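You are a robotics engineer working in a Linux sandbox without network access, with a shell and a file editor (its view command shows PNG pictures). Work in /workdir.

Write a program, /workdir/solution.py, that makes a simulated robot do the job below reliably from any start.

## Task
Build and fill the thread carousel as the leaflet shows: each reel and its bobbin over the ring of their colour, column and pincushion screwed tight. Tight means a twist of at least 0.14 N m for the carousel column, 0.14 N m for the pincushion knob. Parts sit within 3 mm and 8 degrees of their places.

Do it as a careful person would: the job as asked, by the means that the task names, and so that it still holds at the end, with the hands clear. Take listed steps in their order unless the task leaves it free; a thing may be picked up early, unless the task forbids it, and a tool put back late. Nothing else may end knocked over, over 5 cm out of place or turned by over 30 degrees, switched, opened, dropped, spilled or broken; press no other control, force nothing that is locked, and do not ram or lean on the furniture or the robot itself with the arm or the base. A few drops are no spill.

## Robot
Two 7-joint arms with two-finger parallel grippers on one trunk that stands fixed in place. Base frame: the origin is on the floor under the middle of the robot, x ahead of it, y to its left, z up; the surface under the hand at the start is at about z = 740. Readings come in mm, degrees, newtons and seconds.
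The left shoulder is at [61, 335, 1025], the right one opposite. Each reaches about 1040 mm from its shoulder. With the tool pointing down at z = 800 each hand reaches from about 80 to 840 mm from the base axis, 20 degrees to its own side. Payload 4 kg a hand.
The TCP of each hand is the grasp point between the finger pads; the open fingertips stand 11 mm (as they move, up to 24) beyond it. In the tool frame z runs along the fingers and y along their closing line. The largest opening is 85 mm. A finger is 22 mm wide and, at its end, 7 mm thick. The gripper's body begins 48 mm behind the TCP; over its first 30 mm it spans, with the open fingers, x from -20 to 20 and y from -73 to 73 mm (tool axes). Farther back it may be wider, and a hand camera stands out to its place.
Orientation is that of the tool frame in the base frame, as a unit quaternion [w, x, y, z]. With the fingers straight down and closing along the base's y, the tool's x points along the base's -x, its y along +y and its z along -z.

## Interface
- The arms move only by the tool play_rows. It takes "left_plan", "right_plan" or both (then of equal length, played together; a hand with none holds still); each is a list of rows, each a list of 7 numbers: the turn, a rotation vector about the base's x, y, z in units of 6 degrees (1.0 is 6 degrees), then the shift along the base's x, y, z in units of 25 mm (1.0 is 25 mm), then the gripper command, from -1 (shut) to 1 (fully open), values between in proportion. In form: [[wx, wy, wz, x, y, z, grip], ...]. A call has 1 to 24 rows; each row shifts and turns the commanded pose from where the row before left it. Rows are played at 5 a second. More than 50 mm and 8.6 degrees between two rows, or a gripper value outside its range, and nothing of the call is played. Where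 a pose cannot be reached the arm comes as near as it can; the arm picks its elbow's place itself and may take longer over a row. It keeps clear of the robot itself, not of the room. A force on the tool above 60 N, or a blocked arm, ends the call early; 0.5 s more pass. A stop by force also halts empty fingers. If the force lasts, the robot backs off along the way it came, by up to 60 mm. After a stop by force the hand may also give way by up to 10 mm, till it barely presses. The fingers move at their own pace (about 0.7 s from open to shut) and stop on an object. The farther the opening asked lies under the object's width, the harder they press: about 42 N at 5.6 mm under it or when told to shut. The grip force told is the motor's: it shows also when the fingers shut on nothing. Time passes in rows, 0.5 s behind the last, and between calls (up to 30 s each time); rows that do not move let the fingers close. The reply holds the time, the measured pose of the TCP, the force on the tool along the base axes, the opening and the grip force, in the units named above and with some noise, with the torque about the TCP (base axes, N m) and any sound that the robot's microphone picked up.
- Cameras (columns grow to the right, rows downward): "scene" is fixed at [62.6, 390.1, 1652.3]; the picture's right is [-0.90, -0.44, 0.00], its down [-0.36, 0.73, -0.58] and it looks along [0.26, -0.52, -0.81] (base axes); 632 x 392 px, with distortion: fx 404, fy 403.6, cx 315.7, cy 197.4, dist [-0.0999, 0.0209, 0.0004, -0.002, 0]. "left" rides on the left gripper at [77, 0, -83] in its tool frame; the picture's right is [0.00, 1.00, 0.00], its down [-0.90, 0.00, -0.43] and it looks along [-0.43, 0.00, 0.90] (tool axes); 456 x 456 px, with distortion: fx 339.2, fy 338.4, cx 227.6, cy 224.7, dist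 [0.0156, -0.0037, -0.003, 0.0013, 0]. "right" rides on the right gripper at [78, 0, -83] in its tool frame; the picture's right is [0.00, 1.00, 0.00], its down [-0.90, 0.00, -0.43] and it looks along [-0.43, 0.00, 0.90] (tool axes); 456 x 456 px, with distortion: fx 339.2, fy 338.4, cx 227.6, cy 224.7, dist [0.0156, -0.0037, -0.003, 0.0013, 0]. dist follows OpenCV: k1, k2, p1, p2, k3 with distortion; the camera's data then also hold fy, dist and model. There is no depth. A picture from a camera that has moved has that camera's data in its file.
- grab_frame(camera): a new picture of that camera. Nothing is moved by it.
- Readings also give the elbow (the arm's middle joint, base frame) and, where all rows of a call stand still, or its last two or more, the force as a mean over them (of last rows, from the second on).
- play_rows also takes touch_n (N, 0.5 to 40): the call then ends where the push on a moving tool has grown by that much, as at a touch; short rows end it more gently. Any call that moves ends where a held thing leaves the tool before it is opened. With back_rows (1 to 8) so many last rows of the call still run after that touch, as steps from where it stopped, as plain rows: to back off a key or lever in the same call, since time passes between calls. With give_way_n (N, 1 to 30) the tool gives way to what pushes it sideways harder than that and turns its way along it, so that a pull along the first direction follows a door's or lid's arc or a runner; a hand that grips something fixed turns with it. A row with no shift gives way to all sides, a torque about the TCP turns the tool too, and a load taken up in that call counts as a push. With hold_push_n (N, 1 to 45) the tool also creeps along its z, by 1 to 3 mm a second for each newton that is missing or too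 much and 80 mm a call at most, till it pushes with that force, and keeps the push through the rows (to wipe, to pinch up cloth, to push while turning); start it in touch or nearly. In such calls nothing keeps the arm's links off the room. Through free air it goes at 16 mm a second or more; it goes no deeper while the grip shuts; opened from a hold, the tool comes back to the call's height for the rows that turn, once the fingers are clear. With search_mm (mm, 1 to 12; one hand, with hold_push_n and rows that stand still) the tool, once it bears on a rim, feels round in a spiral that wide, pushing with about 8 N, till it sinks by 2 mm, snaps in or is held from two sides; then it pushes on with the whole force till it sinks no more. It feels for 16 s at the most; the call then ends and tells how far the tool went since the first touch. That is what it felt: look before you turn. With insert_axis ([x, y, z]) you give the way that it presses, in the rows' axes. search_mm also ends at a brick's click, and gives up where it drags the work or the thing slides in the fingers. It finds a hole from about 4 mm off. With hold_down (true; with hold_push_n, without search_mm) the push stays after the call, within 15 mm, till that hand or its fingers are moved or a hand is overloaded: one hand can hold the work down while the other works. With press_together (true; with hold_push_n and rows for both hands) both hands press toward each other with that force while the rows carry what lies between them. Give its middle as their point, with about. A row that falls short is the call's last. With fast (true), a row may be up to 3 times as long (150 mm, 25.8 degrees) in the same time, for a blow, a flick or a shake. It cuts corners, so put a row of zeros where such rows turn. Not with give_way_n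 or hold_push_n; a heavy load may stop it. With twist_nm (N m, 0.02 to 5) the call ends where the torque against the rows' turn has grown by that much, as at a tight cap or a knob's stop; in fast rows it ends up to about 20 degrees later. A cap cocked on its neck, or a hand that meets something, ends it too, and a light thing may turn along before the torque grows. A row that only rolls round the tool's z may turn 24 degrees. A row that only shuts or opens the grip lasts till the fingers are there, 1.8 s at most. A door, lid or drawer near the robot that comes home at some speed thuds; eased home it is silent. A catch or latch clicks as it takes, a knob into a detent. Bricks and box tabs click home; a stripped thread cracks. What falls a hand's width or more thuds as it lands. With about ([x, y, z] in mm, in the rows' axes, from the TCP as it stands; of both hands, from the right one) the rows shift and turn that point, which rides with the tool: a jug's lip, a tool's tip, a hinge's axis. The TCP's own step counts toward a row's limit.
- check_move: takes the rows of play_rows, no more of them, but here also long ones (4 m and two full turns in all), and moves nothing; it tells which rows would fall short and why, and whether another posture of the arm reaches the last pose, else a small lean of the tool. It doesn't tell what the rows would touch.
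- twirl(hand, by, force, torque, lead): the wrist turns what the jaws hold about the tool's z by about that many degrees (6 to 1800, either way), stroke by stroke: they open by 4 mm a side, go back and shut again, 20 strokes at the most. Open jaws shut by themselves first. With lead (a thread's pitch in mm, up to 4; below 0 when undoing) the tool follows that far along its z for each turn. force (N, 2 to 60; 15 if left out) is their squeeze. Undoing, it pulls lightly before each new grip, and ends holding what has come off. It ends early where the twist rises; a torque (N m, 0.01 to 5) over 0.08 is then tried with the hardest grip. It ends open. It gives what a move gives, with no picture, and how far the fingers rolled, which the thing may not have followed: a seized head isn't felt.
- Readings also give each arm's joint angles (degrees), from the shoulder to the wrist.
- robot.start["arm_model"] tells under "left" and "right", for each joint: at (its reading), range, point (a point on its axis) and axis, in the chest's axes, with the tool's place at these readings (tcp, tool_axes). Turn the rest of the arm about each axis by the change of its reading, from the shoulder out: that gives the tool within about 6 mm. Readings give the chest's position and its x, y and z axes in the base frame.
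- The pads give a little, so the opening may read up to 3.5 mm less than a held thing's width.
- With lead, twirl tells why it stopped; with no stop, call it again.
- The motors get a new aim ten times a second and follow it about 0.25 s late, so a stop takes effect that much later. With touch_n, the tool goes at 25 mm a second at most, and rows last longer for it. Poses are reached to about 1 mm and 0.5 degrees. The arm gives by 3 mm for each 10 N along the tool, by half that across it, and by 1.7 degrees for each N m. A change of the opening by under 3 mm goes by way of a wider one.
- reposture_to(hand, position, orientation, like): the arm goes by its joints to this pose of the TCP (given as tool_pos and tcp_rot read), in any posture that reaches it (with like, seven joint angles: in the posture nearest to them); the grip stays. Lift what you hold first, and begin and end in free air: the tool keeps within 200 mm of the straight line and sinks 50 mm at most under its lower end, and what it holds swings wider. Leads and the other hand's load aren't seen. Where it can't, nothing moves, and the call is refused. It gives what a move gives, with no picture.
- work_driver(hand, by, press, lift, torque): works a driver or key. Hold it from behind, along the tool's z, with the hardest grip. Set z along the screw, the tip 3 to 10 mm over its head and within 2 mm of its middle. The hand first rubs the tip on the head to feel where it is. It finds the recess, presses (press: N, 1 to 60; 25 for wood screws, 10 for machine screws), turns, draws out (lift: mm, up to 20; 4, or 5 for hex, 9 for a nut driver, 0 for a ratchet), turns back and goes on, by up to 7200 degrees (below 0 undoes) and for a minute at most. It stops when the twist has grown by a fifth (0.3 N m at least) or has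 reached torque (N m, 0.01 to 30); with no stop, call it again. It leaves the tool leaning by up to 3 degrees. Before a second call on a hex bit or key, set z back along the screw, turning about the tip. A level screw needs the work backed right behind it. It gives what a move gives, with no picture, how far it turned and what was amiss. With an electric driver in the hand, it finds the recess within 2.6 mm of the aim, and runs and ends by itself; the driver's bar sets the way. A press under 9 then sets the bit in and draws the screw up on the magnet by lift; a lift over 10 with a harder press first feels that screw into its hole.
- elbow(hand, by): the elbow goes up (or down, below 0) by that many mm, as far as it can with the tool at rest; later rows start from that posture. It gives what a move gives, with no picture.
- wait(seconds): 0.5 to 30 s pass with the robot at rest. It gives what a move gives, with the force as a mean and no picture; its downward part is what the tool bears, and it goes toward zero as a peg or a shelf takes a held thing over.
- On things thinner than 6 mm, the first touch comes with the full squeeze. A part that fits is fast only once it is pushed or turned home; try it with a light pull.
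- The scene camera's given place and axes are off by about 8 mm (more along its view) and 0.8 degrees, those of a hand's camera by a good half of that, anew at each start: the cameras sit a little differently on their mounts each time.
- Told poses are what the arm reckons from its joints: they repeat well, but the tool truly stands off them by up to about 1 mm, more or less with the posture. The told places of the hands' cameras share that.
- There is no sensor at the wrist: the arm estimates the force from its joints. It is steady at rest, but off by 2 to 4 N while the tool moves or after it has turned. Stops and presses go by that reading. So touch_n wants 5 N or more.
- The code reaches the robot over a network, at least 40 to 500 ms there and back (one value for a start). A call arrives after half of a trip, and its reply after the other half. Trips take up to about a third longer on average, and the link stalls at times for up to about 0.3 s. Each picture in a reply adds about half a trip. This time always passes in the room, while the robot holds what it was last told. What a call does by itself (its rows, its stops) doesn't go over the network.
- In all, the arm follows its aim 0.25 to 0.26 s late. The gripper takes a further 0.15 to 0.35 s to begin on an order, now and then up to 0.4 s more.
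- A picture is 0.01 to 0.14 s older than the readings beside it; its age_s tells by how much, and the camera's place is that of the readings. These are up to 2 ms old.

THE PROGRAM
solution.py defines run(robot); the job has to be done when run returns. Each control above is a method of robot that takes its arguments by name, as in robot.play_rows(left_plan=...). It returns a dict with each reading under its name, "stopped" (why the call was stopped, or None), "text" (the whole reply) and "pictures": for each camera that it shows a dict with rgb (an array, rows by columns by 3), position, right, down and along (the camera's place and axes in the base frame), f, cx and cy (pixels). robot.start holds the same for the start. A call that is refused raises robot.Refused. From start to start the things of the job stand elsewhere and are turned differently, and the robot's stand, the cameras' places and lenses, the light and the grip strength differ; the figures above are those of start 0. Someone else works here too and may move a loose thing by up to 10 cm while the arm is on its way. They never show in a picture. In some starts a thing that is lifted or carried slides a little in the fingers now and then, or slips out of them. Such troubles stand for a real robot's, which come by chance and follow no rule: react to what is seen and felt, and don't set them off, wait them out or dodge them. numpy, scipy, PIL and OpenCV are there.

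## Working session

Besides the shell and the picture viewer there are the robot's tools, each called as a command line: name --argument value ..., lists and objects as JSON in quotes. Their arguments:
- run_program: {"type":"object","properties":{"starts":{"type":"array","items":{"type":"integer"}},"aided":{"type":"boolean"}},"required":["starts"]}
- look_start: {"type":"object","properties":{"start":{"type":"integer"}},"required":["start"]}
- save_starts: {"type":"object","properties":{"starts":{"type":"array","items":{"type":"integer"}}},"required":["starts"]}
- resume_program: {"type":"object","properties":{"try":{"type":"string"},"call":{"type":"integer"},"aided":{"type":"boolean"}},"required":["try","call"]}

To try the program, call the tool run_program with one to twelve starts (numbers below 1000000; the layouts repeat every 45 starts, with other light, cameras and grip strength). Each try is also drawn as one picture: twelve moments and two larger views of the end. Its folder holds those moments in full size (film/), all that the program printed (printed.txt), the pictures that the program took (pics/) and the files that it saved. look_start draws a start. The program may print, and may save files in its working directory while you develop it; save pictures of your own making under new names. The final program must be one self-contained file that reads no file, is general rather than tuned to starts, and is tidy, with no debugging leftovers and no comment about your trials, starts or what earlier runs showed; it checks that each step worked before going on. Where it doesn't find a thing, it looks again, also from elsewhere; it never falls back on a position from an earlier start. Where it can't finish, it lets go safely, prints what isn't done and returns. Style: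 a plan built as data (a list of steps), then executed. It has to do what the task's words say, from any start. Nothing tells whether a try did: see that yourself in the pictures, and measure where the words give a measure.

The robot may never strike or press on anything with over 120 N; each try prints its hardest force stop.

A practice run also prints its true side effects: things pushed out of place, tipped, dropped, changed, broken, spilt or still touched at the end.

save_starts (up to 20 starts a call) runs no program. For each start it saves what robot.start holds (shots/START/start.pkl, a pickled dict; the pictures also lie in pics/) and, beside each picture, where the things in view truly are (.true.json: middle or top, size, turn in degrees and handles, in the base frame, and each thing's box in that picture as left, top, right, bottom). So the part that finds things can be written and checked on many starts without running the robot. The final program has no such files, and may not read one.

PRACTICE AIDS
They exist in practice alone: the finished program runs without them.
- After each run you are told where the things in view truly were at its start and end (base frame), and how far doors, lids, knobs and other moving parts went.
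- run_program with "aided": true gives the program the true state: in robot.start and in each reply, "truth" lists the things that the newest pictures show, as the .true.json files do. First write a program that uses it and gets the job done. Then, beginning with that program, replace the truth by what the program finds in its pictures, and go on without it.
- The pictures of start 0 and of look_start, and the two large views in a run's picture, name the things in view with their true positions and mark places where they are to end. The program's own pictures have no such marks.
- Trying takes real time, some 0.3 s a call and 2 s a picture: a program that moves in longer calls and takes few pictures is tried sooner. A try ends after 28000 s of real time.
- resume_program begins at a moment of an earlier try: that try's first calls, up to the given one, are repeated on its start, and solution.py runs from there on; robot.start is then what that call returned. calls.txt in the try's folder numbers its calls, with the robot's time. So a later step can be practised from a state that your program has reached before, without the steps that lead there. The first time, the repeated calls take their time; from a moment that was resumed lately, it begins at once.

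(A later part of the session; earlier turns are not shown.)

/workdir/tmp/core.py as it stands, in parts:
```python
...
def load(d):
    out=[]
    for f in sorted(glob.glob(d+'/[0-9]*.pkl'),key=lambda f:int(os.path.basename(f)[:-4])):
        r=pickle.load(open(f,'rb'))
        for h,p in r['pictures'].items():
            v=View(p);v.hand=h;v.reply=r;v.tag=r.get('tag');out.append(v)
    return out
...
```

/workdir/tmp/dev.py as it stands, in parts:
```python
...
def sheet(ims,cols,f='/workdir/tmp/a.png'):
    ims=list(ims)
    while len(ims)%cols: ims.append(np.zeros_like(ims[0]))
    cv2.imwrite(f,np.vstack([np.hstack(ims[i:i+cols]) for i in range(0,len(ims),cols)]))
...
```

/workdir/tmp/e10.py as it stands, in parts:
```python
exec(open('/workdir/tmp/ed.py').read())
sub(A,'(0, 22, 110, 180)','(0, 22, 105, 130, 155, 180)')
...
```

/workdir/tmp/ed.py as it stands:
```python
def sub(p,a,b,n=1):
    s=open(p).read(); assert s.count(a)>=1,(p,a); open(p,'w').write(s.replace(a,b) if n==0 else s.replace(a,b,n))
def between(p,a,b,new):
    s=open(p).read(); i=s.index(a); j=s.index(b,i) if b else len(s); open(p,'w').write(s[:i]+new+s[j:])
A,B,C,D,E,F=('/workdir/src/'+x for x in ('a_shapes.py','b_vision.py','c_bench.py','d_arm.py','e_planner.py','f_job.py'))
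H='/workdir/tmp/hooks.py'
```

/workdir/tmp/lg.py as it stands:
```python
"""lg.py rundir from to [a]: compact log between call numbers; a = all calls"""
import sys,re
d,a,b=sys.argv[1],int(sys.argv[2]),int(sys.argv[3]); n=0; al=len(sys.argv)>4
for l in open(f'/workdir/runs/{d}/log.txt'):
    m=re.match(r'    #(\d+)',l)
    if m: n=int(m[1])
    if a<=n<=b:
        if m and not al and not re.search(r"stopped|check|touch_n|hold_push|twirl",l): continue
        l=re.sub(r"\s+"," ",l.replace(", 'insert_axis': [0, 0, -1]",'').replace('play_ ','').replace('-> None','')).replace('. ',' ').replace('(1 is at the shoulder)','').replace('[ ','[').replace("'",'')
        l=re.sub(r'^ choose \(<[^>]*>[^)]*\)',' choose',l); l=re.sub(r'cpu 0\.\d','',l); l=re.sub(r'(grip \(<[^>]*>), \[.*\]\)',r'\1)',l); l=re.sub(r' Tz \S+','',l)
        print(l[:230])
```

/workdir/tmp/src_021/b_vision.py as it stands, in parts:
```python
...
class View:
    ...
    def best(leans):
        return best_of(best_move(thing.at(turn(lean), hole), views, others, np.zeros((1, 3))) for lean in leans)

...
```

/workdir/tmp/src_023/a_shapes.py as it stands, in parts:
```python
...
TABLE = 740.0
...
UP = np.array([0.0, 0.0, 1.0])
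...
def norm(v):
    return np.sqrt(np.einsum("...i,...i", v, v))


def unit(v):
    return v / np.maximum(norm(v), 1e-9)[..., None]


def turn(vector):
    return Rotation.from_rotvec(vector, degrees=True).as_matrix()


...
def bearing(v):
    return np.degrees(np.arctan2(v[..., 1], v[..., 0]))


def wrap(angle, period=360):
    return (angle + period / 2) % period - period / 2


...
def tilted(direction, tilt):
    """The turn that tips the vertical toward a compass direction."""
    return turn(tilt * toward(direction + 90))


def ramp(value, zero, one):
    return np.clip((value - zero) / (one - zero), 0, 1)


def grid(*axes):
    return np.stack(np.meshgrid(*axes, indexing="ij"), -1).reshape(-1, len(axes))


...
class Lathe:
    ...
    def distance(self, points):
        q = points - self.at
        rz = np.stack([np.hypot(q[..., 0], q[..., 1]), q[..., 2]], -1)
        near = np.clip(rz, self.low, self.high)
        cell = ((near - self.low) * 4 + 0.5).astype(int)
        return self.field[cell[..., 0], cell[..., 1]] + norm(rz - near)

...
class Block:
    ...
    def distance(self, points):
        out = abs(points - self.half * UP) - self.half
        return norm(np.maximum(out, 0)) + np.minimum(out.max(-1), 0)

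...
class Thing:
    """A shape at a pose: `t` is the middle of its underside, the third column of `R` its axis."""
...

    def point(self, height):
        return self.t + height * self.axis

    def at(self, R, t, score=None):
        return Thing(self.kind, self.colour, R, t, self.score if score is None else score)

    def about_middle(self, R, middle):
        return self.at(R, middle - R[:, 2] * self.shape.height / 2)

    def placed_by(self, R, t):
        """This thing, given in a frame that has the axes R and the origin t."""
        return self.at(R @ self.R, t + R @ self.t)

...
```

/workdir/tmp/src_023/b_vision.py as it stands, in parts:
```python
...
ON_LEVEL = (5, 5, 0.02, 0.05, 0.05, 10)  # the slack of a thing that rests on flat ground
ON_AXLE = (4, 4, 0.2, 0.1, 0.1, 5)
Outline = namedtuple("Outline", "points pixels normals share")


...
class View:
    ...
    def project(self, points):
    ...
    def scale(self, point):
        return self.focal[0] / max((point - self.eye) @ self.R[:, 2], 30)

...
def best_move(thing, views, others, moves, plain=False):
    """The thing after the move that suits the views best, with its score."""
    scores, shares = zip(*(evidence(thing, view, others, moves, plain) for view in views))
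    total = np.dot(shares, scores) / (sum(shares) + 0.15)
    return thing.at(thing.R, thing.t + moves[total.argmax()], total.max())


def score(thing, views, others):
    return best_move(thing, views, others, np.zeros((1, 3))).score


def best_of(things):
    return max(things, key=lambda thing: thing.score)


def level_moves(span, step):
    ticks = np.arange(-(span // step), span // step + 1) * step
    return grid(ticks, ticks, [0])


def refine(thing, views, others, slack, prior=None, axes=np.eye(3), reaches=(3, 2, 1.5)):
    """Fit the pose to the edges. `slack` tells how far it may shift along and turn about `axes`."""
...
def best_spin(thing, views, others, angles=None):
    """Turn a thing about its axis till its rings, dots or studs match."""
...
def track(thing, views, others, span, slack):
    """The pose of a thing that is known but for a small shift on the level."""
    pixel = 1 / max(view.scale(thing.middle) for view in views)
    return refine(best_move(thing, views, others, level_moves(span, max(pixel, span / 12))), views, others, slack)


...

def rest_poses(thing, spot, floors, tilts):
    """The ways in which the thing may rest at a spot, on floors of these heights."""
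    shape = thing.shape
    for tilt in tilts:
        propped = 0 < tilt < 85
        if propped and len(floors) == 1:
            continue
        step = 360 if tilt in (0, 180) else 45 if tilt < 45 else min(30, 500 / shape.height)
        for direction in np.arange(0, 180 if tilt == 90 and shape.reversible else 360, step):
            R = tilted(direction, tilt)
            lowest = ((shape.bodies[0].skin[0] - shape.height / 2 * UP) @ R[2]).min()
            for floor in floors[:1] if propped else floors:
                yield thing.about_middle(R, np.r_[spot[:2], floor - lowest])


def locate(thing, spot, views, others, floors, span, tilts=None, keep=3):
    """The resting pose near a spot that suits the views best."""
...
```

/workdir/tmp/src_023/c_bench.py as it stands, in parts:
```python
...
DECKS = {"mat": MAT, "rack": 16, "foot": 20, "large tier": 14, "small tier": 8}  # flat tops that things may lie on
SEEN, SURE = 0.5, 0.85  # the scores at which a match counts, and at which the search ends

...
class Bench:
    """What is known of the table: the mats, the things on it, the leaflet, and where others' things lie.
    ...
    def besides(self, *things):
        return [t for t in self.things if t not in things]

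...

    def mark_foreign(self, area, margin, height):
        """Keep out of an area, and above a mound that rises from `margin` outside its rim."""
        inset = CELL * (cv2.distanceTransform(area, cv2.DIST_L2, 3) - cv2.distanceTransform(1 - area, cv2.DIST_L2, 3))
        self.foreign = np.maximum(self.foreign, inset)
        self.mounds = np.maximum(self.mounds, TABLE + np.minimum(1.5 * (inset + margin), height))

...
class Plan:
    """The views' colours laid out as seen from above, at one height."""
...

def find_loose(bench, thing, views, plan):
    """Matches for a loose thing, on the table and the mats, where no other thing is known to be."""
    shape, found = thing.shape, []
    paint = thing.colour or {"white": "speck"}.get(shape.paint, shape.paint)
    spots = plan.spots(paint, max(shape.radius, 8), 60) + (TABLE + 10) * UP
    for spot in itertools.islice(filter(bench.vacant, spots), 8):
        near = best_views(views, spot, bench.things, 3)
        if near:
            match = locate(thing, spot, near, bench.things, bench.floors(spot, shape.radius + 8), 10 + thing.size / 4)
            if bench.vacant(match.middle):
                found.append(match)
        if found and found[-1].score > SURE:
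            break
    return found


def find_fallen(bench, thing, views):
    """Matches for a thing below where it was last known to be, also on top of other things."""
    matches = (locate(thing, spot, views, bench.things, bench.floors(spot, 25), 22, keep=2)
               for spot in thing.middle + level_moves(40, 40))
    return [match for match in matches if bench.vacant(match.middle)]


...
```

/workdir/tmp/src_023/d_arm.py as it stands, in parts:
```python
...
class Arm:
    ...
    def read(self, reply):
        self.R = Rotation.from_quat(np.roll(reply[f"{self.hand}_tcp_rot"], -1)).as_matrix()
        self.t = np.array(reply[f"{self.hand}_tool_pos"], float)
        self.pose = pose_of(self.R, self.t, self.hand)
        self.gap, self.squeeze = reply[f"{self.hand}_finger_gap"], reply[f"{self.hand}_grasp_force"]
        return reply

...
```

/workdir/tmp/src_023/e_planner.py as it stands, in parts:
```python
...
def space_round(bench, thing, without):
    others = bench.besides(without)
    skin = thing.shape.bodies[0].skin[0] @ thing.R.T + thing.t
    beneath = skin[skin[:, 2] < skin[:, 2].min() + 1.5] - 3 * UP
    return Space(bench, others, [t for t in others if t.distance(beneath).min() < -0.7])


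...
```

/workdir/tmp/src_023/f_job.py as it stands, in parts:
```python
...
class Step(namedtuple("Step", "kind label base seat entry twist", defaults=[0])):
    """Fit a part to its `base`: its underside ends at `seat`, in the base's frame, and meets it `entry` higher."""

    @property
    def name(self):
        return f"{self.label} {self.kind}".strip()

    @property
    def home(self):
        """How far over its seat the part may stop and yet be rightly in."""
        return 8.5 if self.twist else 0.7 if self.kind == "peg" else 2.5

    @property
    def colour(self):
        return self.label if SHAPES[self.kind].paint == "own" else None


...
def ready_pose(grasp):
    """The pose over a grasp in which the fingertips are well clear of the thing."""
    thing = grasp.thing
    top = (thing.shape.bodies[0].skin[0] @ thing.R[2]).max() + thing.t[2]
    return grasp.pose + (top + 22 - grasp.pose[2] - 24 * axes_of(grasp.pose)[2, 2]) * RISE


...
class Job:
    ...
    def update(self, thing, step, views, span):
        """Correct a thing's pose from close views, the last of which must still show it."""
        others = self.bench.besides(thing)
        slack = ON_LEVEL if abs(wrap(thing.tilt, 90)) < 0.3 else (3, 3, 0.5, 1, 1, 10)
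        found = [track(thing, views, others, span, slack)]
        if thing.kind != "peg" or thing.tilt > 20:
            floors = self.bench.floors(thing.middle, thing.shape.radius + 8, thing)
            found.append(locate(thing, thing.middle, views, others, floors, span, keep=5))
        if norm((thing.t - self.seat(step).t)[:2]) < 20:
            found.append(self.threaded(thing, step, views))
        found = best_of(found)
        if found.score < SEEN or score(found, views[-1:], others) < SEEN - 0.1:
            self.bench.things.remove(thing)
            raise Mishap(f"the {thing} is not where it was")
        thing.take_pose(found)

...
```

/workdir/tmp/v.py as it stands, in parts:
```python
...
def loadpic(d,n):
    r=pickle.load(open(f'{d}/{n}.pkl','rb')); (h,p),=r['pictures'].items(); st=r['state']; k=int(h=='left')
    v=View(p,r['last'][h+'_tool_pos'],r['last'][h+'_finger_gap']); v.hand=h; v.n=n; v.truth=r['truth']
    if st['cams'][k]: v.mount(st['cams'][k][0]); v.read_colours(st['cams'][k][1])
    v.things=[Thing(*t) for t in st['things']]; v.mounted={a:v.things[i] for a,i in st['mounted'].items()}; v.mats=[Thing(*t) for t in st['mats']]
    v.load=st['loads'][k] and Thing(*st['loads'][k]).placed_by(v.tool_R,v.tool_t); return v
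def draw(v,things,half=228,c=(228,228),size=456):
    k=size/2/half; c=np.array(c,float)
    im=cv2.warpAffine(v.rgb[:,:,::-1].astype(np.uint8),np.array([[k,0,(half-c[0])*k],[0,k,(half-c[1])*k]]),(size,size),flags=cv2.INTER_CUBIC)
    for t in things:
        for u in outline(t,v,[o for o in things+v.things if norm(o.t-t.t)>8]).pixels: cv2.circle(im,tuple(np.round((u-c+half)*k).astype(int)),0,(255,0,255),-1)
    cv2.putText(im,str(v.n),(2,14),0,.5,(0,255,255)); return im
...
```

View /workdir/tmp/a.png

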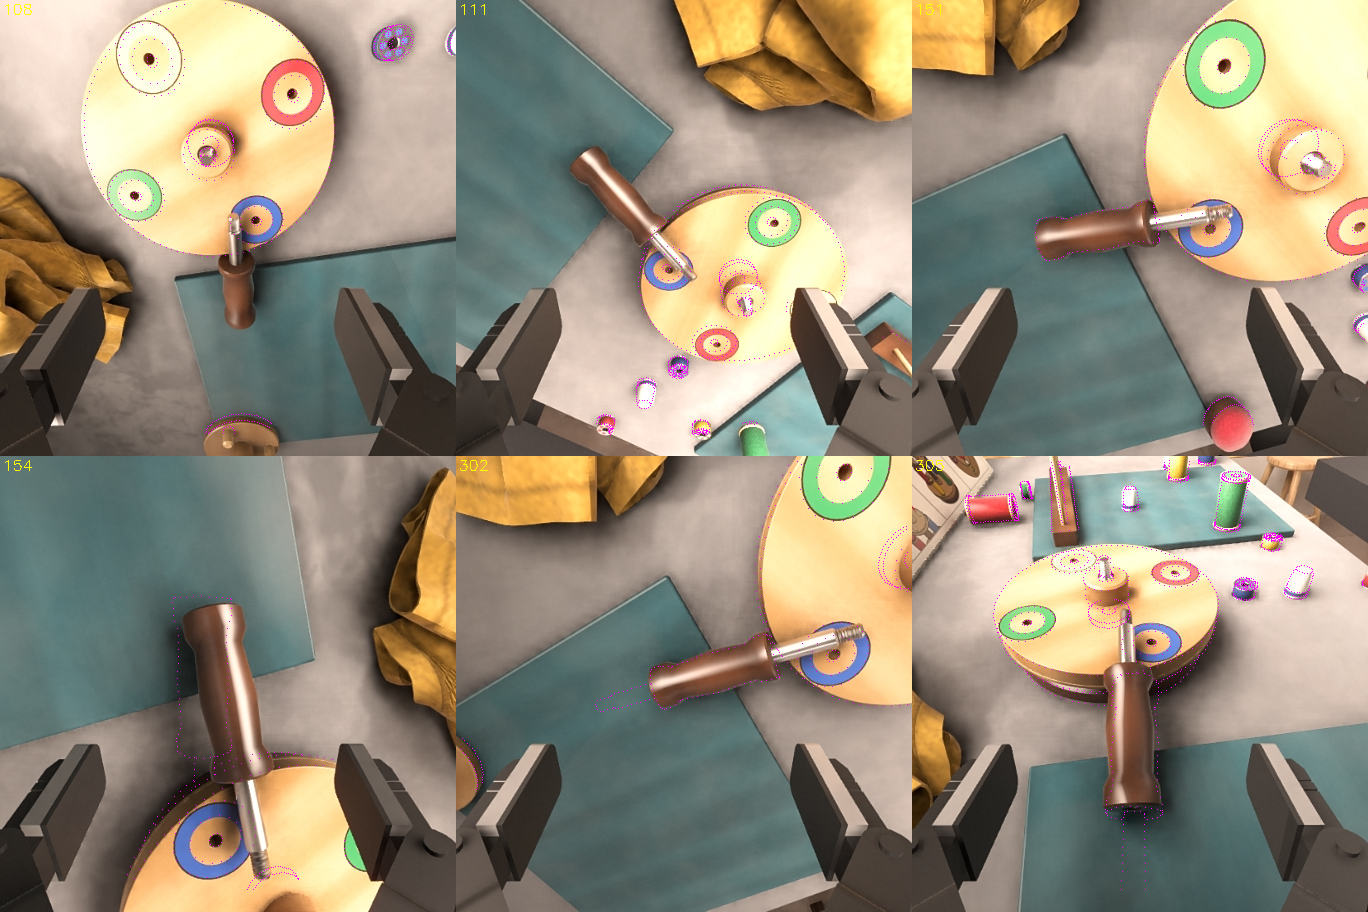

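```bash
cd /workdir; cat > tmp/e11.py <<'E'
exec(open('/workdir/tmp/ed.py').read())
# --- shapes
sub(A,'''    def point(self, height):''','''    @property
    def skin(self):
        return self.shape.bodies[0].skin[0] @ self.R.T + self.t

    def point(self, height):''')
sub(A,'''    def placed_by(self, R, t):''','''    def swung(self, vector):
        return self.about_middle(turn(vector) @ self.R, self.middle)

    def placed_by(self, R, t):''')
# --- vision
between(B,'def rest_poses',None,'''def lift_off(thing, views, others):
    """The pose of a long thing that leans on something, from a lying pose that suits one of the views."""
    ray = unit(max(views, key=lambda view: score(thing, [view], others)).eye - thing.middle)
    side = unit(np.cross(ray, thing.axis))
    for swings, rises in ((range(-36, 37, 6), np.arange(-8, 50, 2)), (range(-6, 7, 2), np.arange(-4, 5))):
        moves = grid(rises, np.arange(-12, 13, 2), [-1, 0, 1]) @ [ray, thing.axis, side]
        thing = best_of(best_move(thing.swung(swing * side), views, others, moves) for swing in swings)
    return refine(thing, views, others, FREE)


def resting(thing, R, spot, floor):
    """The thing with these axes and its middle over a spot, just touching a floor."""
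    thing = thing.about_middle(R, np.r_[spot[:2], 0])
    return thing.at(R, thing.t + (floor - thing.skin[:, 2].min()) * UP)


def rest_poses(thing, spot, floors, tilts):
    """The ways in which the thing may rest at a spot, on floors of these heights."""
    shape = thing.shape
    for tilt in tilts:
        propped = 0 < tilt < 85
        if propped and len(floors) == 1:
            continue
        step = 360 if tilt in (0, 180) else 45 if tilt < 45 else min(30, 500 / shape.height)
        for direction in np.arange(0, 180 if tilt == 90 and shape.reversible else 360, step):
            for floor in floors[:1] if propped else floors:
                yield resting(thing, tilted(direction, tilt), spot, floor)
''')
sub(B,'''ON_AXLE = (4, 4, 0.2, 0.1, 0.1, 5)
''','''ON_AXLE = (4, 4, 0.2, 0.1, 0.1, 5)
FREE = (5, 5, 5, 8, 8, 8)
''')
# --- bench
sub(C,'''    def mark_foreign(''','''    def weigh(self, match, thing):
        """Mark down a match for a thing if it would float, or sink into something."""
        skin = match.skin
        gap = min(skin[:, 2].min() - TABLE, *(t.distance(skin).min() for t in self.mats + self.besides(thing)))
        return match.at(match.R, match.t, match.score - 0.25 * ramp(abs(gap), 2.5, 8))

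    def mark_foreign(''')
sub(C,'''def find_loose(''','''def locate(bench, thing, spot, views, span, keep=3):
    """The resting pose near a spot that suits the views best."""
    others, pixel = bench.besides(thing), 1 / max(view.scale(spot) for view in views)
    floors = bench.floors(spot, max(thing.size, span) + 8, thing)
    moves, long = level_moves(span, max(1.5 * pixel, span / 10)), thing.shape.height > 80
    trials = [best_move(pose, views, others, moves, plain=True)
              for pose in rest_poses(thing, spot, floors, thing.shape.tilts)]
    trials.sort(key=lambda t: -t.score)
    chosen = trials[:keep] + [t for t in trials[keep:] if t.tilt < 1][:1]
    if long:
        lying = [t for t in chosen if t.tilt > 85]
        lying += [t.swung(180 * UP) for t in lying if not thing.shape.reversible]
        chosen = [t for t in chosen if t.tilt < 85]
        chosen += [best_move(t, views, others, np.arange(-60, 60)[:, None] * t.axis) for t in lying]
    results = []
    for trial in chosen:
        trial = best_spin(best_move(trial, views, others, level_moves(2 * pixel, pixel), plain=True), views, others)
        if abs(wrap(trial.tilt, 90)) < 1:
            results.append(refine(trial, views, others, ON_LEVEL))
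            results[-1].score += 0.02
        if 1 < trial.tilt < 179:
            results.append(refine(trial, views, others, (5, 5, 1.5, 8, 8, 10)))
    results = [bench.weigh(match, thing) for match in results]
    if long and len(views) > 1 and 0.25 < best_of(results).score < SURE:
        results += [bench.weigh(lift_off(t, views, others), thing) for t in chosen if t.tilt > 85]
    return best_of(results)


def find_loose(''')
sub(C,"match = locate(thing, spot, near, bench.things, bench.floors(spot, shape.radius + 8), 10 + thing.size / 4)","match = locate(bench, thing, spot, near, 10 + thing.size / 4)")
between(C,"    matches = (locate(thing","    return [match for","    matches = (locate(bench, thing, spot, views, 22, keep=2) for spot in thing.middle + level_moves(40, 40))\n")
sub(E,"""    skin = thing.shape.bodies[0].skin[0] @ thing.R.T + thing.t
""","""    skin = thing.skin
""")
sub(F,"""    top = (thing.shape.bodies[0].skin[0] @ thing.R[2]).max() + thing.t[2]
    return grasp.pose + (top + 22""","""    return grasp.pose + (thing.skin[:, 2].max() + 22""")
sub(F,"""    thing = grasp.thing
    return grasp.pose + (thing.skin""","""    return grasp.pose + (grasp.thing.skin""")
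sub(F,"""            floors = self.bench.floors(thing.middle, thing.shape.radius + 8, thing)
            found.append(locate(thing, thing.middle, views, others, floors, span, keep=5))""","""            found.append(locate(self.bench, thing, thing.middle, views, span, keep=5))""")
sub(F,"found = [track(thing, views, others, span, slack)]","found = [self.bench.weigh(track(thing, views, others, span, slack), thing)]")
E
python3 tmp/e11.py
cat > tmp/t16.py <<'E'
exec(open('/workdir/tmp/v.py').read().split("if __name__")[0])
import time
ims=[]
def bench_of(d,v,kind):
    b=Bench(); b.mats=v.mats; b.things=[t for t in v.things if not(t.kind==kind and t.tilt>8)]
    st=pickle.load(open(sorted(glob.glob(d+'/state_*.pk'))[0],'rb')); b.leaflet=st['leaflet']; b.foreign=st['foreign']; return b
for d,kind,cases in (('runs/023_start192','column',[((108,111),None),((151,),(577,38)),((151,154),(577,38)),((151,154,158),(574,44)),((205,208),(581,38)),((302,305),(586,81)),((321,324),(442,229)),((342,345),(442,229))]),
    ('runs/023_start200','peg',[((237,),(715,-170)),((237,240),(715,-170)),((274,277),(714,-171)),((297,300),(714,-171))])):
    for ns,spot in cases:
        vs=[loadpic(d,n) for n in ns]; b=bench_of(d,vs[0],kind); k=Thing(kind,None,np.eye(3),np.zeros(3)); t0=time.time()
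        if spot: f=locate(b,k,np.r_[spot,760.],vs,14,keep=5)
        else: f=best_of(find_loose(b,k,vs,Plan(vs,TABLE+16,b.things)))
        print(ns,f.middle,f.tilt.round(),bearing(f.axis).round(),'%.2f'%f.score,'%.1fs'%(time.time()-t0),flush=True)
        ims.append(draw(vs[-1],[f],80*vs[-1].scale(f.middle),vs[-1].project(f.middle),300))
sheet(ims,4)
E
python3 tmp/t16.py
```

```text
(108, 111) [583.3  36.4 779.5] 75.0 -98.0 0.95 4.8s
(151,) [576.8  43.7 761.4] 90.0 -106.0 0.72 1.3s
(151, 154) [582.6  37.5 776.8] 75.0 -98.0 0.96 5.7s
(151, 154, 158) [582.6  37.5 776.9] 74.0 -98.0 0.94 8.7s
(205, 208) [588.6  80.1 765.2] 107.0 80.0 0.69 6.1s
(302, 305) [582.6  37.1 777.2] 75.0 -98.0 0.90 5.5s
(321, 324) [484.4 216.7 761.4] 90.0 -15.0 0.79 4.2s
(342, 345) [485.2 215.3 761.4] 90.0 -15.0 1.06 1.2s
(237,) [ 715.8 -168.9  750.9] 90.0 133.0 1.11 0.5s
(237, 240) [ 717.  -168.4  751.5] 88.0 131.0 1.04 1.1s
(274, 277) [ 714.  -170.5  751.5] 88.0 137.0 0.92 1.1s
(297, 300) [ 714.8 -171.6  751.2] 85.0 137.0 1.02 1.0s
```

View /workdir/tmp/a.png

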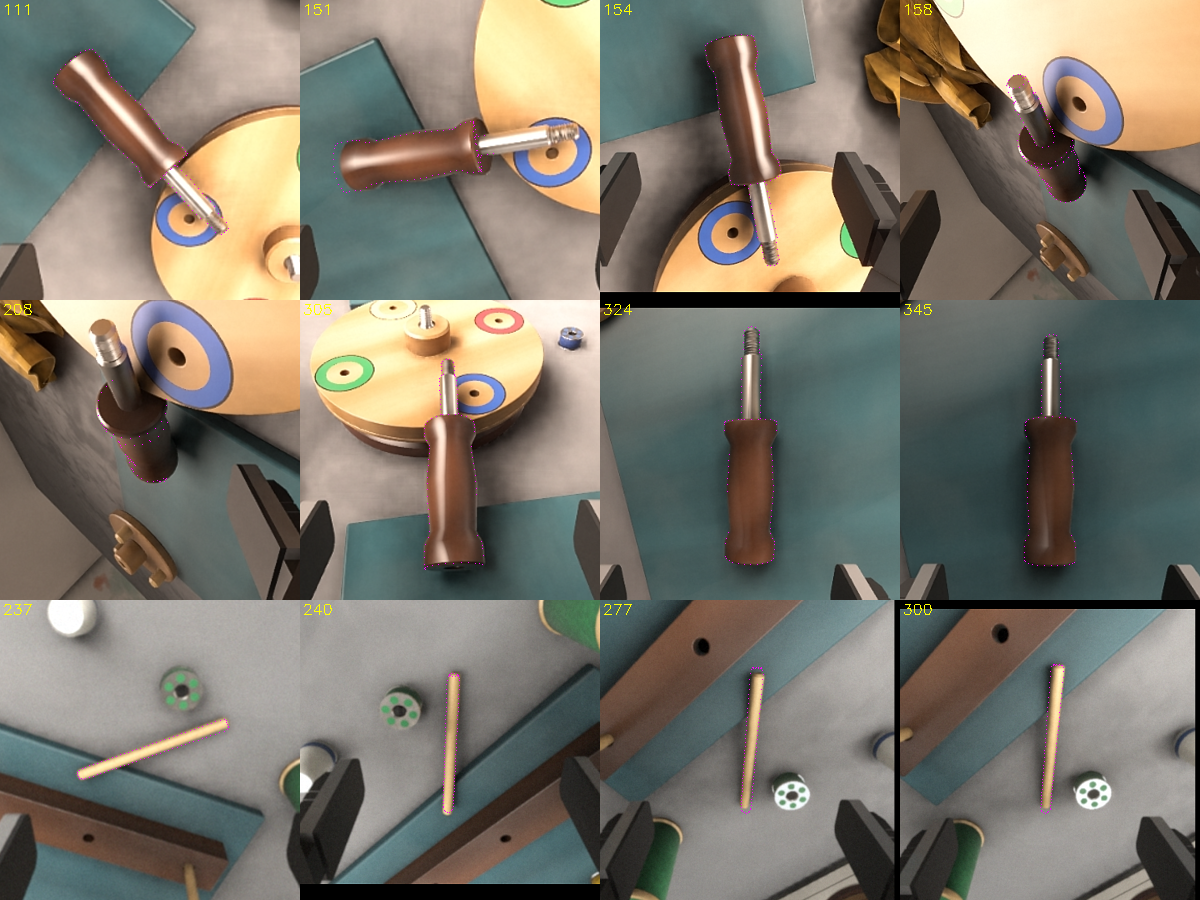

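```bash
cd /workdir; python3 - <<'E'
exec(open('/workdir/tmp/ed.py').read())
sub(C,'''    results = [bench.weigh(match, thing) for match in results]
    if long and len(views) > 1 and 0.25 < best_of(results).score < SURE:
        results += [bench.weigh(lift_off(t, views, others), thing) for t in chosen if t.tilt > 85]
    return best_of(results)
''','''    best = best_of(bench.weigh(match, thing) for match in results)
    if long and len(views) > 1 and best.score > 0.25 and (best.tilt > 20 or best.score < SURE):
        return best_of([best, *(bench.weigh(lift_off(t, views, others), thing) for t in chosen if t.tilt > 85)])
    return best
''')
E
cat > tmp/t17.py <<'E'
exec(open('/workdir/tmp/t16.py').read().split('for d,kind')[0])
_l=lift_off
def lift_off(t,v,o):
    r=_l(t,v,o); print('   ',t.middle,bearing(t.axis).round(),'%.2f'%t.score,['%.2f'%score(t,[x],o) for x in v],'->',r.middle,r.tilt.round(),bearing(r.axis).round(),'%.2f'%r.score); return r
for d,kind,cases in (('runs/023_start192','column',[((205,208),(581,38))]),('runs/023_start200','peg',[((237,240),(715,-170)),((274,277),(714,-171)),((297,300),(714,-171))])):
    for ns,spot in cases:
        vs=[loadpic(d,n) for n in ns]; b=bench_of(d,vs[0],kind); k=Thing(kind,None,np.eye(3),np.zeros(3)); t0=time.time()
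        f=locate(b,k,np.r_[spot,760.],vs,14,keep=5)
        print(ns,f.middle,f.tilt.round(),bearing(f.axis).round(),'%.2f'%f.score,'%.1fs'%(time.time()-t0),flush=True)
E
python3 tmp/t17.py
```

```text
    [575.4  38.  761.4] -106.0 0.58 ['0.69', '0.30'] -> [580.9  37.1 774.1] 78.0 -100.0 0.71
    [571.7  43.3 753.6] -106.0 0.46 ['0.54', '0.12'] -> [579.5  37.4 771.2] 81.0 -101.0 0.72
    [574.2  41.8 753.6] -102.0 0.47 ['0.59', '0.11'] -> [580.1  36.8 768.5] 84.0 -100.0 0.63
    [576.8  38.  761.4] -102.0 0.47 ['0.61', '0.16'] -> [581.3  36.6 769.8] 82.0 -99.0 0.61
    [572.9  40.3 761.4] -110.0 0.45 ['0.53', '0.24'] -> [576.3  38.6 772.2] 79.0 -105.0 0.55
    [576.8  42.8 761.4] 74.0 0.39 ['0.47', '0.11'] -> [580.6  43.5 770. ] 77.0 68.0 0.46
    [572.2  45.3 753.6] 74.0 0.38 ['0.44', '-0.01'] -> [583.7  47.7 775.8] 102.0 80.0 0.36
    [583.6  87.8 753.6] 78.0 0.38 ['0.36', '0.13'] -> [588.5  79.6 765.7] 105.0 83.0 0.68
    [586.8  87.  761.4] 78.0 0.37 ['0.35', '0.21'] -> [588.5  79.6 765.7] 105.0 83.0 0.68
    [589.7  86.4 761.4] 70.0 0.37 ['0.35', '0.18'] -> [588.6  80.1 765.2] 107.0 80.0 0.69
(205, 208) [588.6  80.1 765.2] 107.0 80.0 0.69 6.7s
    [ 716.4 -168.6  750.9] 131.0 0.99 ['0.95', '0.91'] -> [ 716.7 -168.4  753.3] 87.0 130.0 1.09
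    [ 716.4 -168.6  743. ] 131.0 0.75 ['0.41', '0.98'] -> [ 716.9 -168.4  752. ] 85.0 131.0 1.13
    [ 717.1 -169.3  750.9] 137.0 0.70 ['0.79', '0.51'] -> [ 716.9 -169.   751.1] 80.0 130.0 1.08
    [ 713.6 -171.4  743. ] 137.0 0.69 ['0.81', '0.48'] -> [ 717.2 -169.1  751.6] 79.0 129.0 1.08
    [ 717.8 -170.   750.9] 125.0 0.61 ['0.55', '0.59'] -> [ 719.4 -170.5  753.8] 69.0 123.0 0.86
(237, 240) [ 716.9 -169.   751.1] 80.0 130.0 1.08 3.1s
    [ 714.  -171.   750.9] 137.0 0.87 ['0.84', '0.78'] -> [ 712.4 -169.7  751.3] 85.0 136.0 0.95
    [ 712.6 -173.8  743. ] 143.0 0.75 ['0.95', '0.44'] -> [ 715.2 -172.2  750.2] 80.0 137.0 1.06
    [ 715.4 -171.   750.9] 143.0 0.74 ['0.88', '0.51'] -> [ 715.2 -172.2  750.1] 81.0 137.0 1.06
    [ 713.3 -174.5  743. ] 137.0 0.72 ['0.82', '0.54'] -> [ 714.9 -172.2  751.5] 85.0 136.0 0.99
    [ 715.5 -173.7  743. ] 131.0 0.60 ['0.50', '0.60'] -> [ 714.8 -171.2  751.1] 76.0 134.0 0.91
(274, 277) [ 715.2 -172.2  750.1] 81.0 137.0 1.06 3.1s
    [ 714.7 -171.7  750.9] 137.0 0.90 ['0.82', '0.87'] -> [ 714.7 -171.7  750.2] 82.0 137.0 1.09
    [ 712.6 -173.8  743. ] 143.0 0.76 ['0.93', '0.50'] -> [ 714.9 -171.7  749.5] 81.0 137.0 1.08
    [ 715.4 -171.   743. ] 137.0 0.76 ['0.44', '0.99'] -> [ 714.4 -171.3  749.8] 82.0 137.0 1.10
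    [ 715.4 -171.   750.9] 143.0 0.74 ['0.86', '0.53'] -> [ 714.7 -171.7  749.8] 81.0 137.0 1.08
    [ 714.  -172.4  743. ] 131.0 0.62 ['0.52', '0.64'] -> [ 714.2 -170.8  751.1] 74.0 133.0 0.87
(297, 300) [ 714.4 -171.3  749.8] 82.0 137.0 1.10 2.9s
```

```bash
cd /workdir; python3 - <<'E'
exec(open('/workdir/tmp/ed.py').read())
between(B,'''    ray = unit(max(views, key=lambda view: score''','''    return refine(thing, views, others, FREE)''','''    eye = max(views, key=lambda view: score(thing, [view], others)).eye
    for step, highest in ((6, 50), (2, 10), (1, 6)):
        ray = unit(eye - thing.middle)
        side = unit(np.cross(ray, thing.axis))
        moves = grid(np.arange(-8, highest, 2), np.arange(-10, 11, 2), [-1.5, 0, 1.5]) @ [ray, thing.axis, side]
        thing = refine(best_of(best_move(thing.swung(k * step * side), views, others, moves) for k in range(-5, 6)),
                       views, others, FREE)
''')
sub(B,"    return refine(thing, views, others, FREE)\n","    return thing\n")
between(C,'    def weigh(','    def mark_foreign','''    def settle(self, match, thing):
        """Let a match for a thing rest on what is under it; mark it down if it floats, or sinks into something."""
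        skin = match.skin
        gap = min(skin[:, 2].min() - TABLE, *(t.distance(skin).min() for t in self.mats + self.besides(thing)))
        return match.at(match.R, match.t - np.clip(gap, 0, 3) * UP, match.score - 0.25 * ramp(abs(gap), 2.5, 8))

''')
sub(C,'bench.weigh(','bench.settle(',0)
between(F,'        found = [self.bench.weigh(','        if norm((thing.t - self.seat','''        found = [track(thing, views, others, span, slack)]
        if thing.kind != "peg" or thing.tilt > 20:
            found = [self.bench.settle(found[0], thing), locate(self.bench, thing, thing.middle, views, span, keep=5)]
''')
E
python3 tmp/t17.py; python3 tmp/t16.py
```

```text
    [575.4  38.  761.4] -106.0 0.58 ['0.69', '0.30'] -> [582.5  37.5 777.5] 74.0 -98.0 0.89
    [571.7  43.3 753.6] -106.0 0.46 ['0.54', '0.12'] -> [582.1  37.1 776.6] 76.0 -99.0 0.83
    [574.2  41.8 753.6] -102.0 0.47 ['0.59', '0.11'] -> [582.2  36.8 773.6] 79.0 -98.0 0.66
    [576.8  38.  761.4] -102.0 0.47 ['0.61', '0.16'] -> [584.   36.9 776.6] 76.0 -96.0 0.74
    [572.9  40.3 761.4] -110.0 0.45 ['0.53', '0.24'] -> [579.8  38.2 777.2] 74.0 -101.0 0.60
    [576.8  42.8 761.4] 74.0 0.39 ['0.47', '0.11'] -> [580.5  44.5 769.7] 73.0 68.0 0.44
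    [572.2  45.3 753.6] 74.0 0.38 ['0.44', '-0.01'] -> [586.2  51.6 776.3] 99.0 81.0 0.36
    [583.6  87.8 753.6] 78.0 0.38 ['0.36', '0.13'] -> [588.6  79.7 765.6] 105.0 82.0 0.69
    [586.8  87.  761.4] 78.0 0.37 ['0.35', '0.21'] -> [588.6  79.7 765.6] 105.0 82.0 0.70
    [589.7  86.4 761.4] 70.0 0.37 ['0.35', '0.18'] -> [588.6  80.  765.4] 106.0 81.0 0.70
(205, 208) [582.5  37.5 777.5] 74.0 -98.0 0.89 8.7s
    [ 716.4 -168.6  750.9] 131.0 0.99 ['0.95', '0.91'] -> [ 716.9 -168.4  751.9] 85.0 131.0 1.12
    [ 716.4 -168.6  743. ] 131.0 0.75 ['0.41', '0.98'] -> [ 716.8 -169.   750.8] 83.0 130.0 1.13
    [ 717.1 -169.3  750.9] 137.0 0.70 ['0.79', '0.51'] -> [ 716.8 -169.   750.8] 83.0 130.0 1.12
    [ 713.6 -171.4  743. ] 137.0 0.69 ['0.81', '0.48'] -> [ 716.8 -169.   750.8] 83.0 130.0 1.12
    [ 717.8 -170.   750.9] 125.0 0.61 ['0.55', '0.59'] -> [ 720.6 -170.3  755.4] 67.0 122.0 0.85
(237, 240) [ 716.8 -169.   747.8] 83.0 130.0 1.10 3.1s
    [ 714.  -171.   750.9] 137.0 0.87 ['0.84', '0.78'] -> [ 714.8 -171.8  750.1] 82.0 136.0 1.09
    [ 712.6 -173.8  743. ] 143.0 0.75 ['0.95', '0.44'] -> [ 714.8 -171.7  749.8] 82.0 137.0 1.08
    [ 715.4 -171.   750.9] 143.0 0.74 ['0.88', '0.51'] -> [ 715.2 -172.1  749.8] 81.0 137.0 1.06
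    [ 713.3 -174.5  743. ] 137.0 0.72 ['0.82', '0.54'] -> [ 713.6 -170.8  751. ] 83.0 136.0 1.03
    [ 715.5 -173.7  743. ] 131.0 0.60 ['0.50', '0.60'] -> [ 714.1 -171.5  749.5] 75.0 133.0 0.88
(274, 277) [ 714.8 -171.8  748.1] 82.0 136.0 1.09 3.5s
    [ 714.7 -171.7  750.9] 137.0 0.90 ['0.82', '0.87'] -> [ 714.7 -171.6  749.6] 81.0 137.0 1.08
    [ 712.6 -173.8  743. ] 143.0 0.76 ['0.93', '0.50'] -> [ 714.8 -171.6  749.5] 81.0 137.0 1.08
    [ 715.4 -171.   743. ] 137.0 0.76 ['0.44', '0.99'] -> [ 714.5 -171.4  749.6] 81.0 137.0 1.09
    [ 715.4 -171.   750.9] 143.0 0.74 ['0.86', '0.53'] -> [ 714.7 -171.6  749.5] 81.0 137.0 1.08
    [ 714.  -172.4  743. ] 131.0 0.62 ['0.52', '0.64'] -> [ 714.7 -170.4  752.1] 76.0 134.0 0.90
(297, 300) [ 714.5 -171.4  748.6] 81.0 137.0 1.09 3.5s
(108, 111) [583.3  36.4 779.6] 74.0 -98.0 0.95 6.1s
(151,) [576.8  43.7 761.4] 90.0 -106.0 0.72 1.8s
(151, 154) [582.6  37.5 776.9] 75.0 -98.0 0.97 7.6s
(151, 154, 158) [582.6  37.5 776.9] 75.0 -98.0 0.94 12.7s
(205, 208) [582.5  37.5 777.5] 74.0 -98.0 0.89 8.6s
(302, 305) [582.6  37.1 777.2] 75.0 -98.0 0.91 7.6s
(321, 324) [484.4 216.7 761.4] 90.0 -15.0 0.79 5.5s
(342, 345) [485.2 215.3 761.4] 90.0 -15.0 1.06 4.8s
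(237,) [ 715.8 -168.9  750.9] 90.0 133.0 1.11 0.7s
(237, 240) [ 716.8 -169.   747.8] 83.0 130.0 1.10 3.5s
(274, 277) [ 714.8 -171.8  748.1] 82.0 136.0 1.09 3.5s
(297, 300) [ 714.5 -171.4  748.6] 81.0 137.0 1.09 3.4s
```

```bash
cd /workdir; python3 tmp/lg.py 023_start215 495 560 | cut -c1-200; cat > tmp/t18.py <<'E'
exec(open('/workdir/tmp/t16.py').read().split('for d,kind')[0])
d='runs/023_start215'
for ns in ((512,),(512,515),(512,515,518)):
    vs=[loadpic(d,n) for n in ns]; b=bench_of(d,vs[0],'x')
    k=min([t for t in b.things if t.kind=='thimble' and t not in vs[0].mounted.values()],key=lambda t:norm(vs[0].project(t.middle)-228))
    f=locate(b,k,k.middle,vs,14,keep=5); print(ns,k.middle,k.tilt,f.middle,f.tilt.round(),'%.2f'%f.score,[(t['centre'],t['tilt']) for t in vs[-1].truth if 'thimble' in t['name']])
    g=best_of(refine(best_move(p,vs,[],level_moves(10,.5)),vs,[],ON_LEVEL) for p in rest_poses(k,k.middle,b.floors(k.middle,20),[180])); print(g.middle,g.score)
    for x in (f,g): ims.append(draw(vs[-1],[x],25*vs[-1].scale(f.middle),vs[-1].project(f.middle),300))
sheet(ims,6)
E
python3 tmp/t18.py
```

```text
 #495 1129s l {touch_n: 14} n5 [425.9, 101.2, 797.0] F [-1.3, -0.2, -0.2] g 19.1 19.2 
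 #504 1144s l {touch_n: 6} n10 [424.8, 101.9, 782.9] F [0.2, -0.7, 1.0] g 18.7 17.6 stopped in row 10 (left hand): TOUCH 
 recover (<thimble [419.1 105.2 755.5] tilt 0.4 s 1.08>)  
 choose -> ([right cost 1.9 pick [425.6 105.3 783 -0.2 6.7 -0 ] 0.2 place [503.9 -39.6 904.9 1.8 6.8 -15 ] 0.8], True) cpu 1.8 
 update (<thimble [438.7 91.7 746.2] tilt 31.7 s 0.50>, first thimble, (v512), 14)  
 choose -> ([right cost 4.1 pick [429.8 96.4 772.5 -16.2 -20.2 104.3] 0.8 place [503.9 -39.6 904.9 1.8 6.8 165 ] 2.4], True) cpu 1.5 
 update (<thimble [437.6 90.3 744.9] tilt 29.9 s 0.60>, first thimble, (v512, v515), 5)  
 choose -> ([right cost 4.1 pick [437.6 95 773.3 -22.9 0 90 ] 0.5 place [506.3 -42.9 904.5 3.5 6.1 150 ] 1.7], True) cpu 1.0 
 update (<thimble [437.6 90 745.1] tilt 30.3 s 0.58>, first thimble, (v512, v515, v518), 5) cpu 1.1 
 choose -> ([right cost 4.0 pick [437.7 94.9 773.5 -23.3 0.5 88.8] 0.4 place [506.3 -42.9 904.5 3.5 6.1 150 ] 1.7], True)  
 #521 1174s r {touch_n: 7} n6 [438.8, 95.1, 774.3] F [-0.1, -0.7, 0.6] g 27.3 0.2 
 grip (<thimble [437.6 90 745.1] tilt 30.3 s 0.58>) <thimble [6.7 -0 28.7] tilt 173.0 s 0.58>  
 #523 1178s r {touch_n: 14} n5 [438.8, 95.1, 794.4] F [0.7, 0.0, -1.0] g 19.6 19.0 
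 check_load ((v526, v529)) <thimble [0.5 -0 25.9] tilt 155.1 s 0.55>[24.1 -0 -52 ]  
 follow_carousel ((v526, v529), first thimble) -> True <small tier [464.9 -32.9 869.6] tilt 0.7 s 0.90>[0 -0.7] spin 79.2 cpu 1.8 
 #531 1189s r {touch_n: 6} n8 [507.2, -43.8, 924.8] F [0.5, 0.3, 0.1] g 19.6 18.8 stopped in row 3 (right hand): TOUCH 
 #532 1192s r {hold_push_n: 8} n10 [507.2, -43.6, 924.1] F [1.2, 0.0, 7.7] g 19.6 18.7 
 insert (right, first thimble, [0 0 0.]) -> False off [0.3 0.6 23.3]  
 check_load ((v535, v538)) <thimble [0.5 -0 25.9] tilt 155.1 s 0.55>[24.1 -0 -52 ]  
 follow_carousel ((v535, v538), first thimble) -> True <small tier [465 -32.7 869.4] tilt 0.6 s 0.88>[0 -0.6] spin 79.2 cpu 1.9 
 #540 1204s r {touch_n: 6} n9 [507.7, -44.4, 924.6] F [-0.6, 0.2, 1.0] g 19.6 17.9 stopped in row 4 (right hand): TOUCH 
 #541 1206s r {hold_push_n: 8} n10 [507.7, -44.1, 924.2] F [-0.2, 0.5, 7.2] g 19.6 18.5 
 insert (right, first thimble, [0 0 0.]) -> False off [0.8 0.2 23.6]  
 check_load ((v544, v547)) <thimble [2.3 0.3 20.2] tilt 146.9 s 0.73>[31.3 -0.9 -48 ]  
 follow_carousel ((v544, v547), first thimble) -> True <small tier [464.9 -32.5 869.3] tilt 0.7 s 0.90>[0 -0.7] spin 79.1 cpu 1.8 
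 #549 1218s r {touch_n: 6} n9 [509.7, -45.1, 922.0] F [0.0, 0.0, 0.8] g 19.6 17.9 stopped in row 3 (right hand): TOUCH 
 #550 1221s r {hold_push_n: 8} n10 [509.5, -44.8, 921.4] F [0.3, -0.8, 8.2] g 19.1 18.0 
 insert (right, first thimble, [1.2 0 0 ]) -> False off [1.3 0.4 28.4]  
 check_load ((v553, v556)) <thimble [2.3 0.3 20.2] tilt 146.9 s 0.73>[31.3 -0.9 -48 ]  
 follow_carousel ((v553, v556), first thimble) -> True <small tier [464.8 -32.6 869.4] tilt 0.6 s 0.90>[-0 -0.6] spin 79.2 cpu 1.8 
 #558 1233s r {touch_n: 6} n9 [507.4, -44.4, 921.7] F [0.0, 0.1, 1.1] g 19.1 17.9 stopped in row 3 (right hand): TOUCH 
 #559 1236s r {hold_push_n: 8} n10 [507.8, -44.3, 921.2] F [-0.5, 0.0, 8.6] g 19.1 18.1 
 insert (right, first thimble, [-1.2 0 0 ]) -> False off [-0.3 1.1 28.2]  
(512,) [419.  105.2 767.8] 0.4121424939593653 [434.3  96.4 756.6] 32.0 0.50 []
[418.2  98.5 761.5] 0.10810480725138406
(512, 515) [419.  105.2 767.8] 0.4121424939593653 [433.7  96.1 753.9] 64.0 0.45 []
[418.1  97.9 761.6] 0.09798166100099338
(512, 515, 518) [419.  105.2 767.8] 0.4121424939593653 [433.7  96.4 754.7] 65.0 0.43 []
[418.2  98.1 761.6] 0.0928984448021985
```

View /workdir/tmp/a.png

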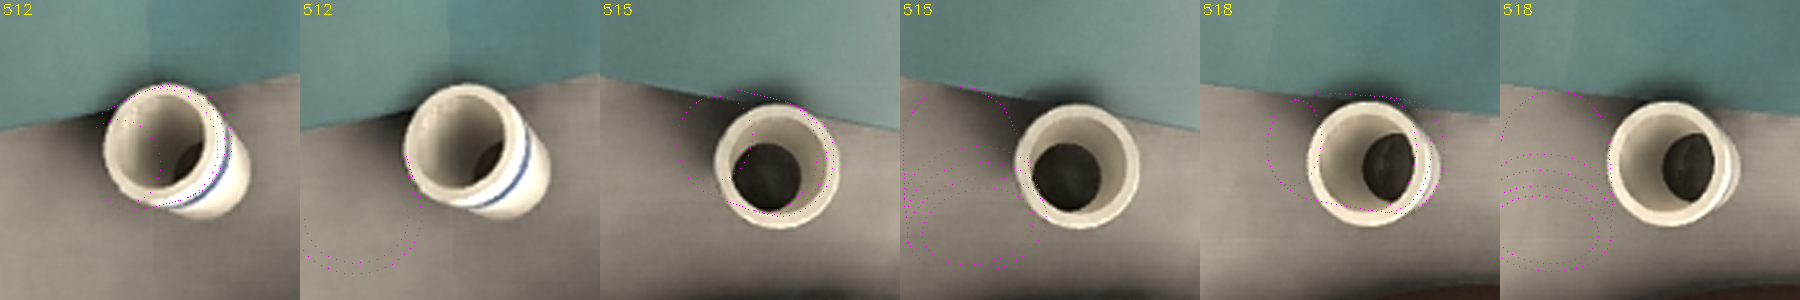

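```bash
cd /workdir; sed -i 's/f=locate(b,k,k.middle,vs,14,keep=5)/f=locate(b,k,k.middle,vs,28,keep=5)/; s/rest_poses(k,k.middle,/rest_poses(k,np.array([437,92,750.]),/' tmp/t18.py; python3 tmp/t18.py; grep -h "  update" runs/023_*/log.txt | sed -E 's/.*update \(<([a-z ]+) \[.* s ([0-9.]+)>.*/\1 \2/' | awk '{s=$NF; k=$(NF-1); n[k]++; if(s<0.6)a[k]++; else if(s<0.7)b[k]++; else if (s<0.8)c[k]++} END{for(k in n) print k,n[k],"<.6:",a[k]+0,"<.7:",b[k]+0,"<.8:",c[k]+0}'
```

```text
(512,) [419.  105.2 767.8] 0.4121424939593653 [437.8  95.6 755. ] 32.0 0.68 []
[437.8  96.4 752.2] 0.598022196764077
(512, 515) [419.  105.2 767.8] 0.4121424939593653 [437.   96.6 755.9] 31.0 0.56 []
[436.9  97.9 752.2] 0.5009060521027996
(512, 515, 518) [419.  105.2 767.8] 0.4121424939593653 [437.7  95.7 756. ] 31.0 0.57 []
[437.   98.5 752.2] 0.48119359998219846
column 37 <.6: 1 <.7: 6 <.8: 13
thimble 97 <.6: 2 <.7: 1 <.8: 0
tier 42 <.6: 0 <.7: 0 <.8: 0
washer 43 <.6: 0 <.7: 0 <.8: 4
bobbin 96 <.6: 0 <.7: 3 <.8: 4
reel 78 <.6: 0 <.7: 0 <.8: 0
knob 27 <.6: 0 <.7: 0 <.8: 0
peg 101 <.6: 0 <.7: 1 <.8: 3
```

View /workdir/tmp/a.png

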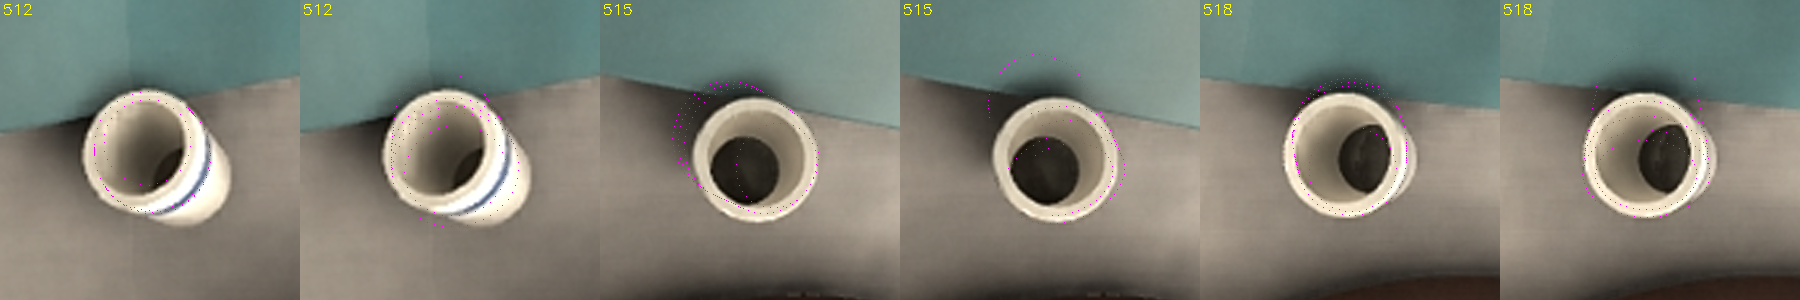

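```bash
cd /workdir; python3 - <<'E'
exec(open('/workdir/tmp/ed.py').read())
sub(B,'def resting(','''def tumble(thing, views, others):
    """The poses of any kind, close by this one, that suit the views best."""
    def near(trials, step):
        moves = grid(np.arange(-4, 5), np.arange(-4, 5), np.arange(-4, 5, 2)) * max(thing.size * step / 110, 1)
        return sorted((best_move(trial, views, others, moves, plain=True) for trial in trials), key=lambda t: -t.score)

    turns = [tilted(direction, tilt) for tilt in range(0, 91 if thing.shape.reversible else 181, 15)
             for direction in np.arange(0, 360, 15 / max(np.sin(np.radians(tilt)), 0.04))]
    for trial in near((thing.about_middle(R, thing.middle) for R in turns), 15)[:4]:
        for step in (8, 4, 2):
            trial = near((trial.swung(trial.R @ swing) for swing in level_moves(step, step)), step)[0]
        yield refine(best_spin(trial, views, others), views, others, FREE)


def resting(''')
sub(C,'def find_loose(','''def second_look(bench, thing, match, views):
    """A doubtful match, or a better one in which the thing leans on something."""
    if len(views) < 2 or not 0.2 < match.score < DOUBTFUL or thing.shape.height > 80:
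        return match
    leaning = best_of(bench.settle(pose, thing) for pose in tumble(match, views, bench.besides(thing)))
    return leaning if leaning.score > match.score + 0.06 else match


def find_loose(''')
sub(C,"SEEN, SURE = 0.5, 0.85  # the scores at which a match counts, and at which the search ends","SEEN, DOUBTFUL, SURE = 0.5, 0.75, 0.85  # the scores at which a match counts, is trusted, and ends the search")
E
cat > tmp/t18.py <<'E'
exec(open('/workdir/tmp/t16.py').read().split('for d,kind')[0])
d='runs/023_start215'
for ns in ((512,515),(512,518),(512,515,518)):
    vs=[loadpic(d,n) for n in ns]; b=bench_of(d,vs[0],'x')
    k=min([t for t in b.things if t.kind=='thimble' and t not in vs[0].mounted.values()],key=lambda t:norm(vs[0].project(t.middle)-228))
    f=locate(b,k,k.middle,vs,14,keep=5); t0=time.time(); g=second_look(b,k,f,vs); print(ns,f.middle,f.tilt.round(),'%.2f'%f.score,g.middle,g.tilt,g.score,time.time()-t0)
    for x in (f,g): ims.append(draw(vs[-1],[x],25*vs[-1].scale(f.middle),vs[-1].project(f.middle),300))
sheet(ims,6)
E
python3 tmp/t18.py
```

```text
(512, 515) [433.7  96.1 753.9] 64.0 0.45 [439.2  90.4 751.9] 133.85412938530516 1.0801315946809136 2.8642940521240234
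(512, 518) [434.1  95.9 753.9] 65.0 0.46 [438.3  90.5 751.2] 137.15740231236242 1.0554988022605885 2.6419525146484375
(512, 515, 518) [433.7  96.4 754.7] 65.0 0.43 [439.3  90.3 752.2] 131.98254416854402 1.0980717652556438 4.160170316696167
```

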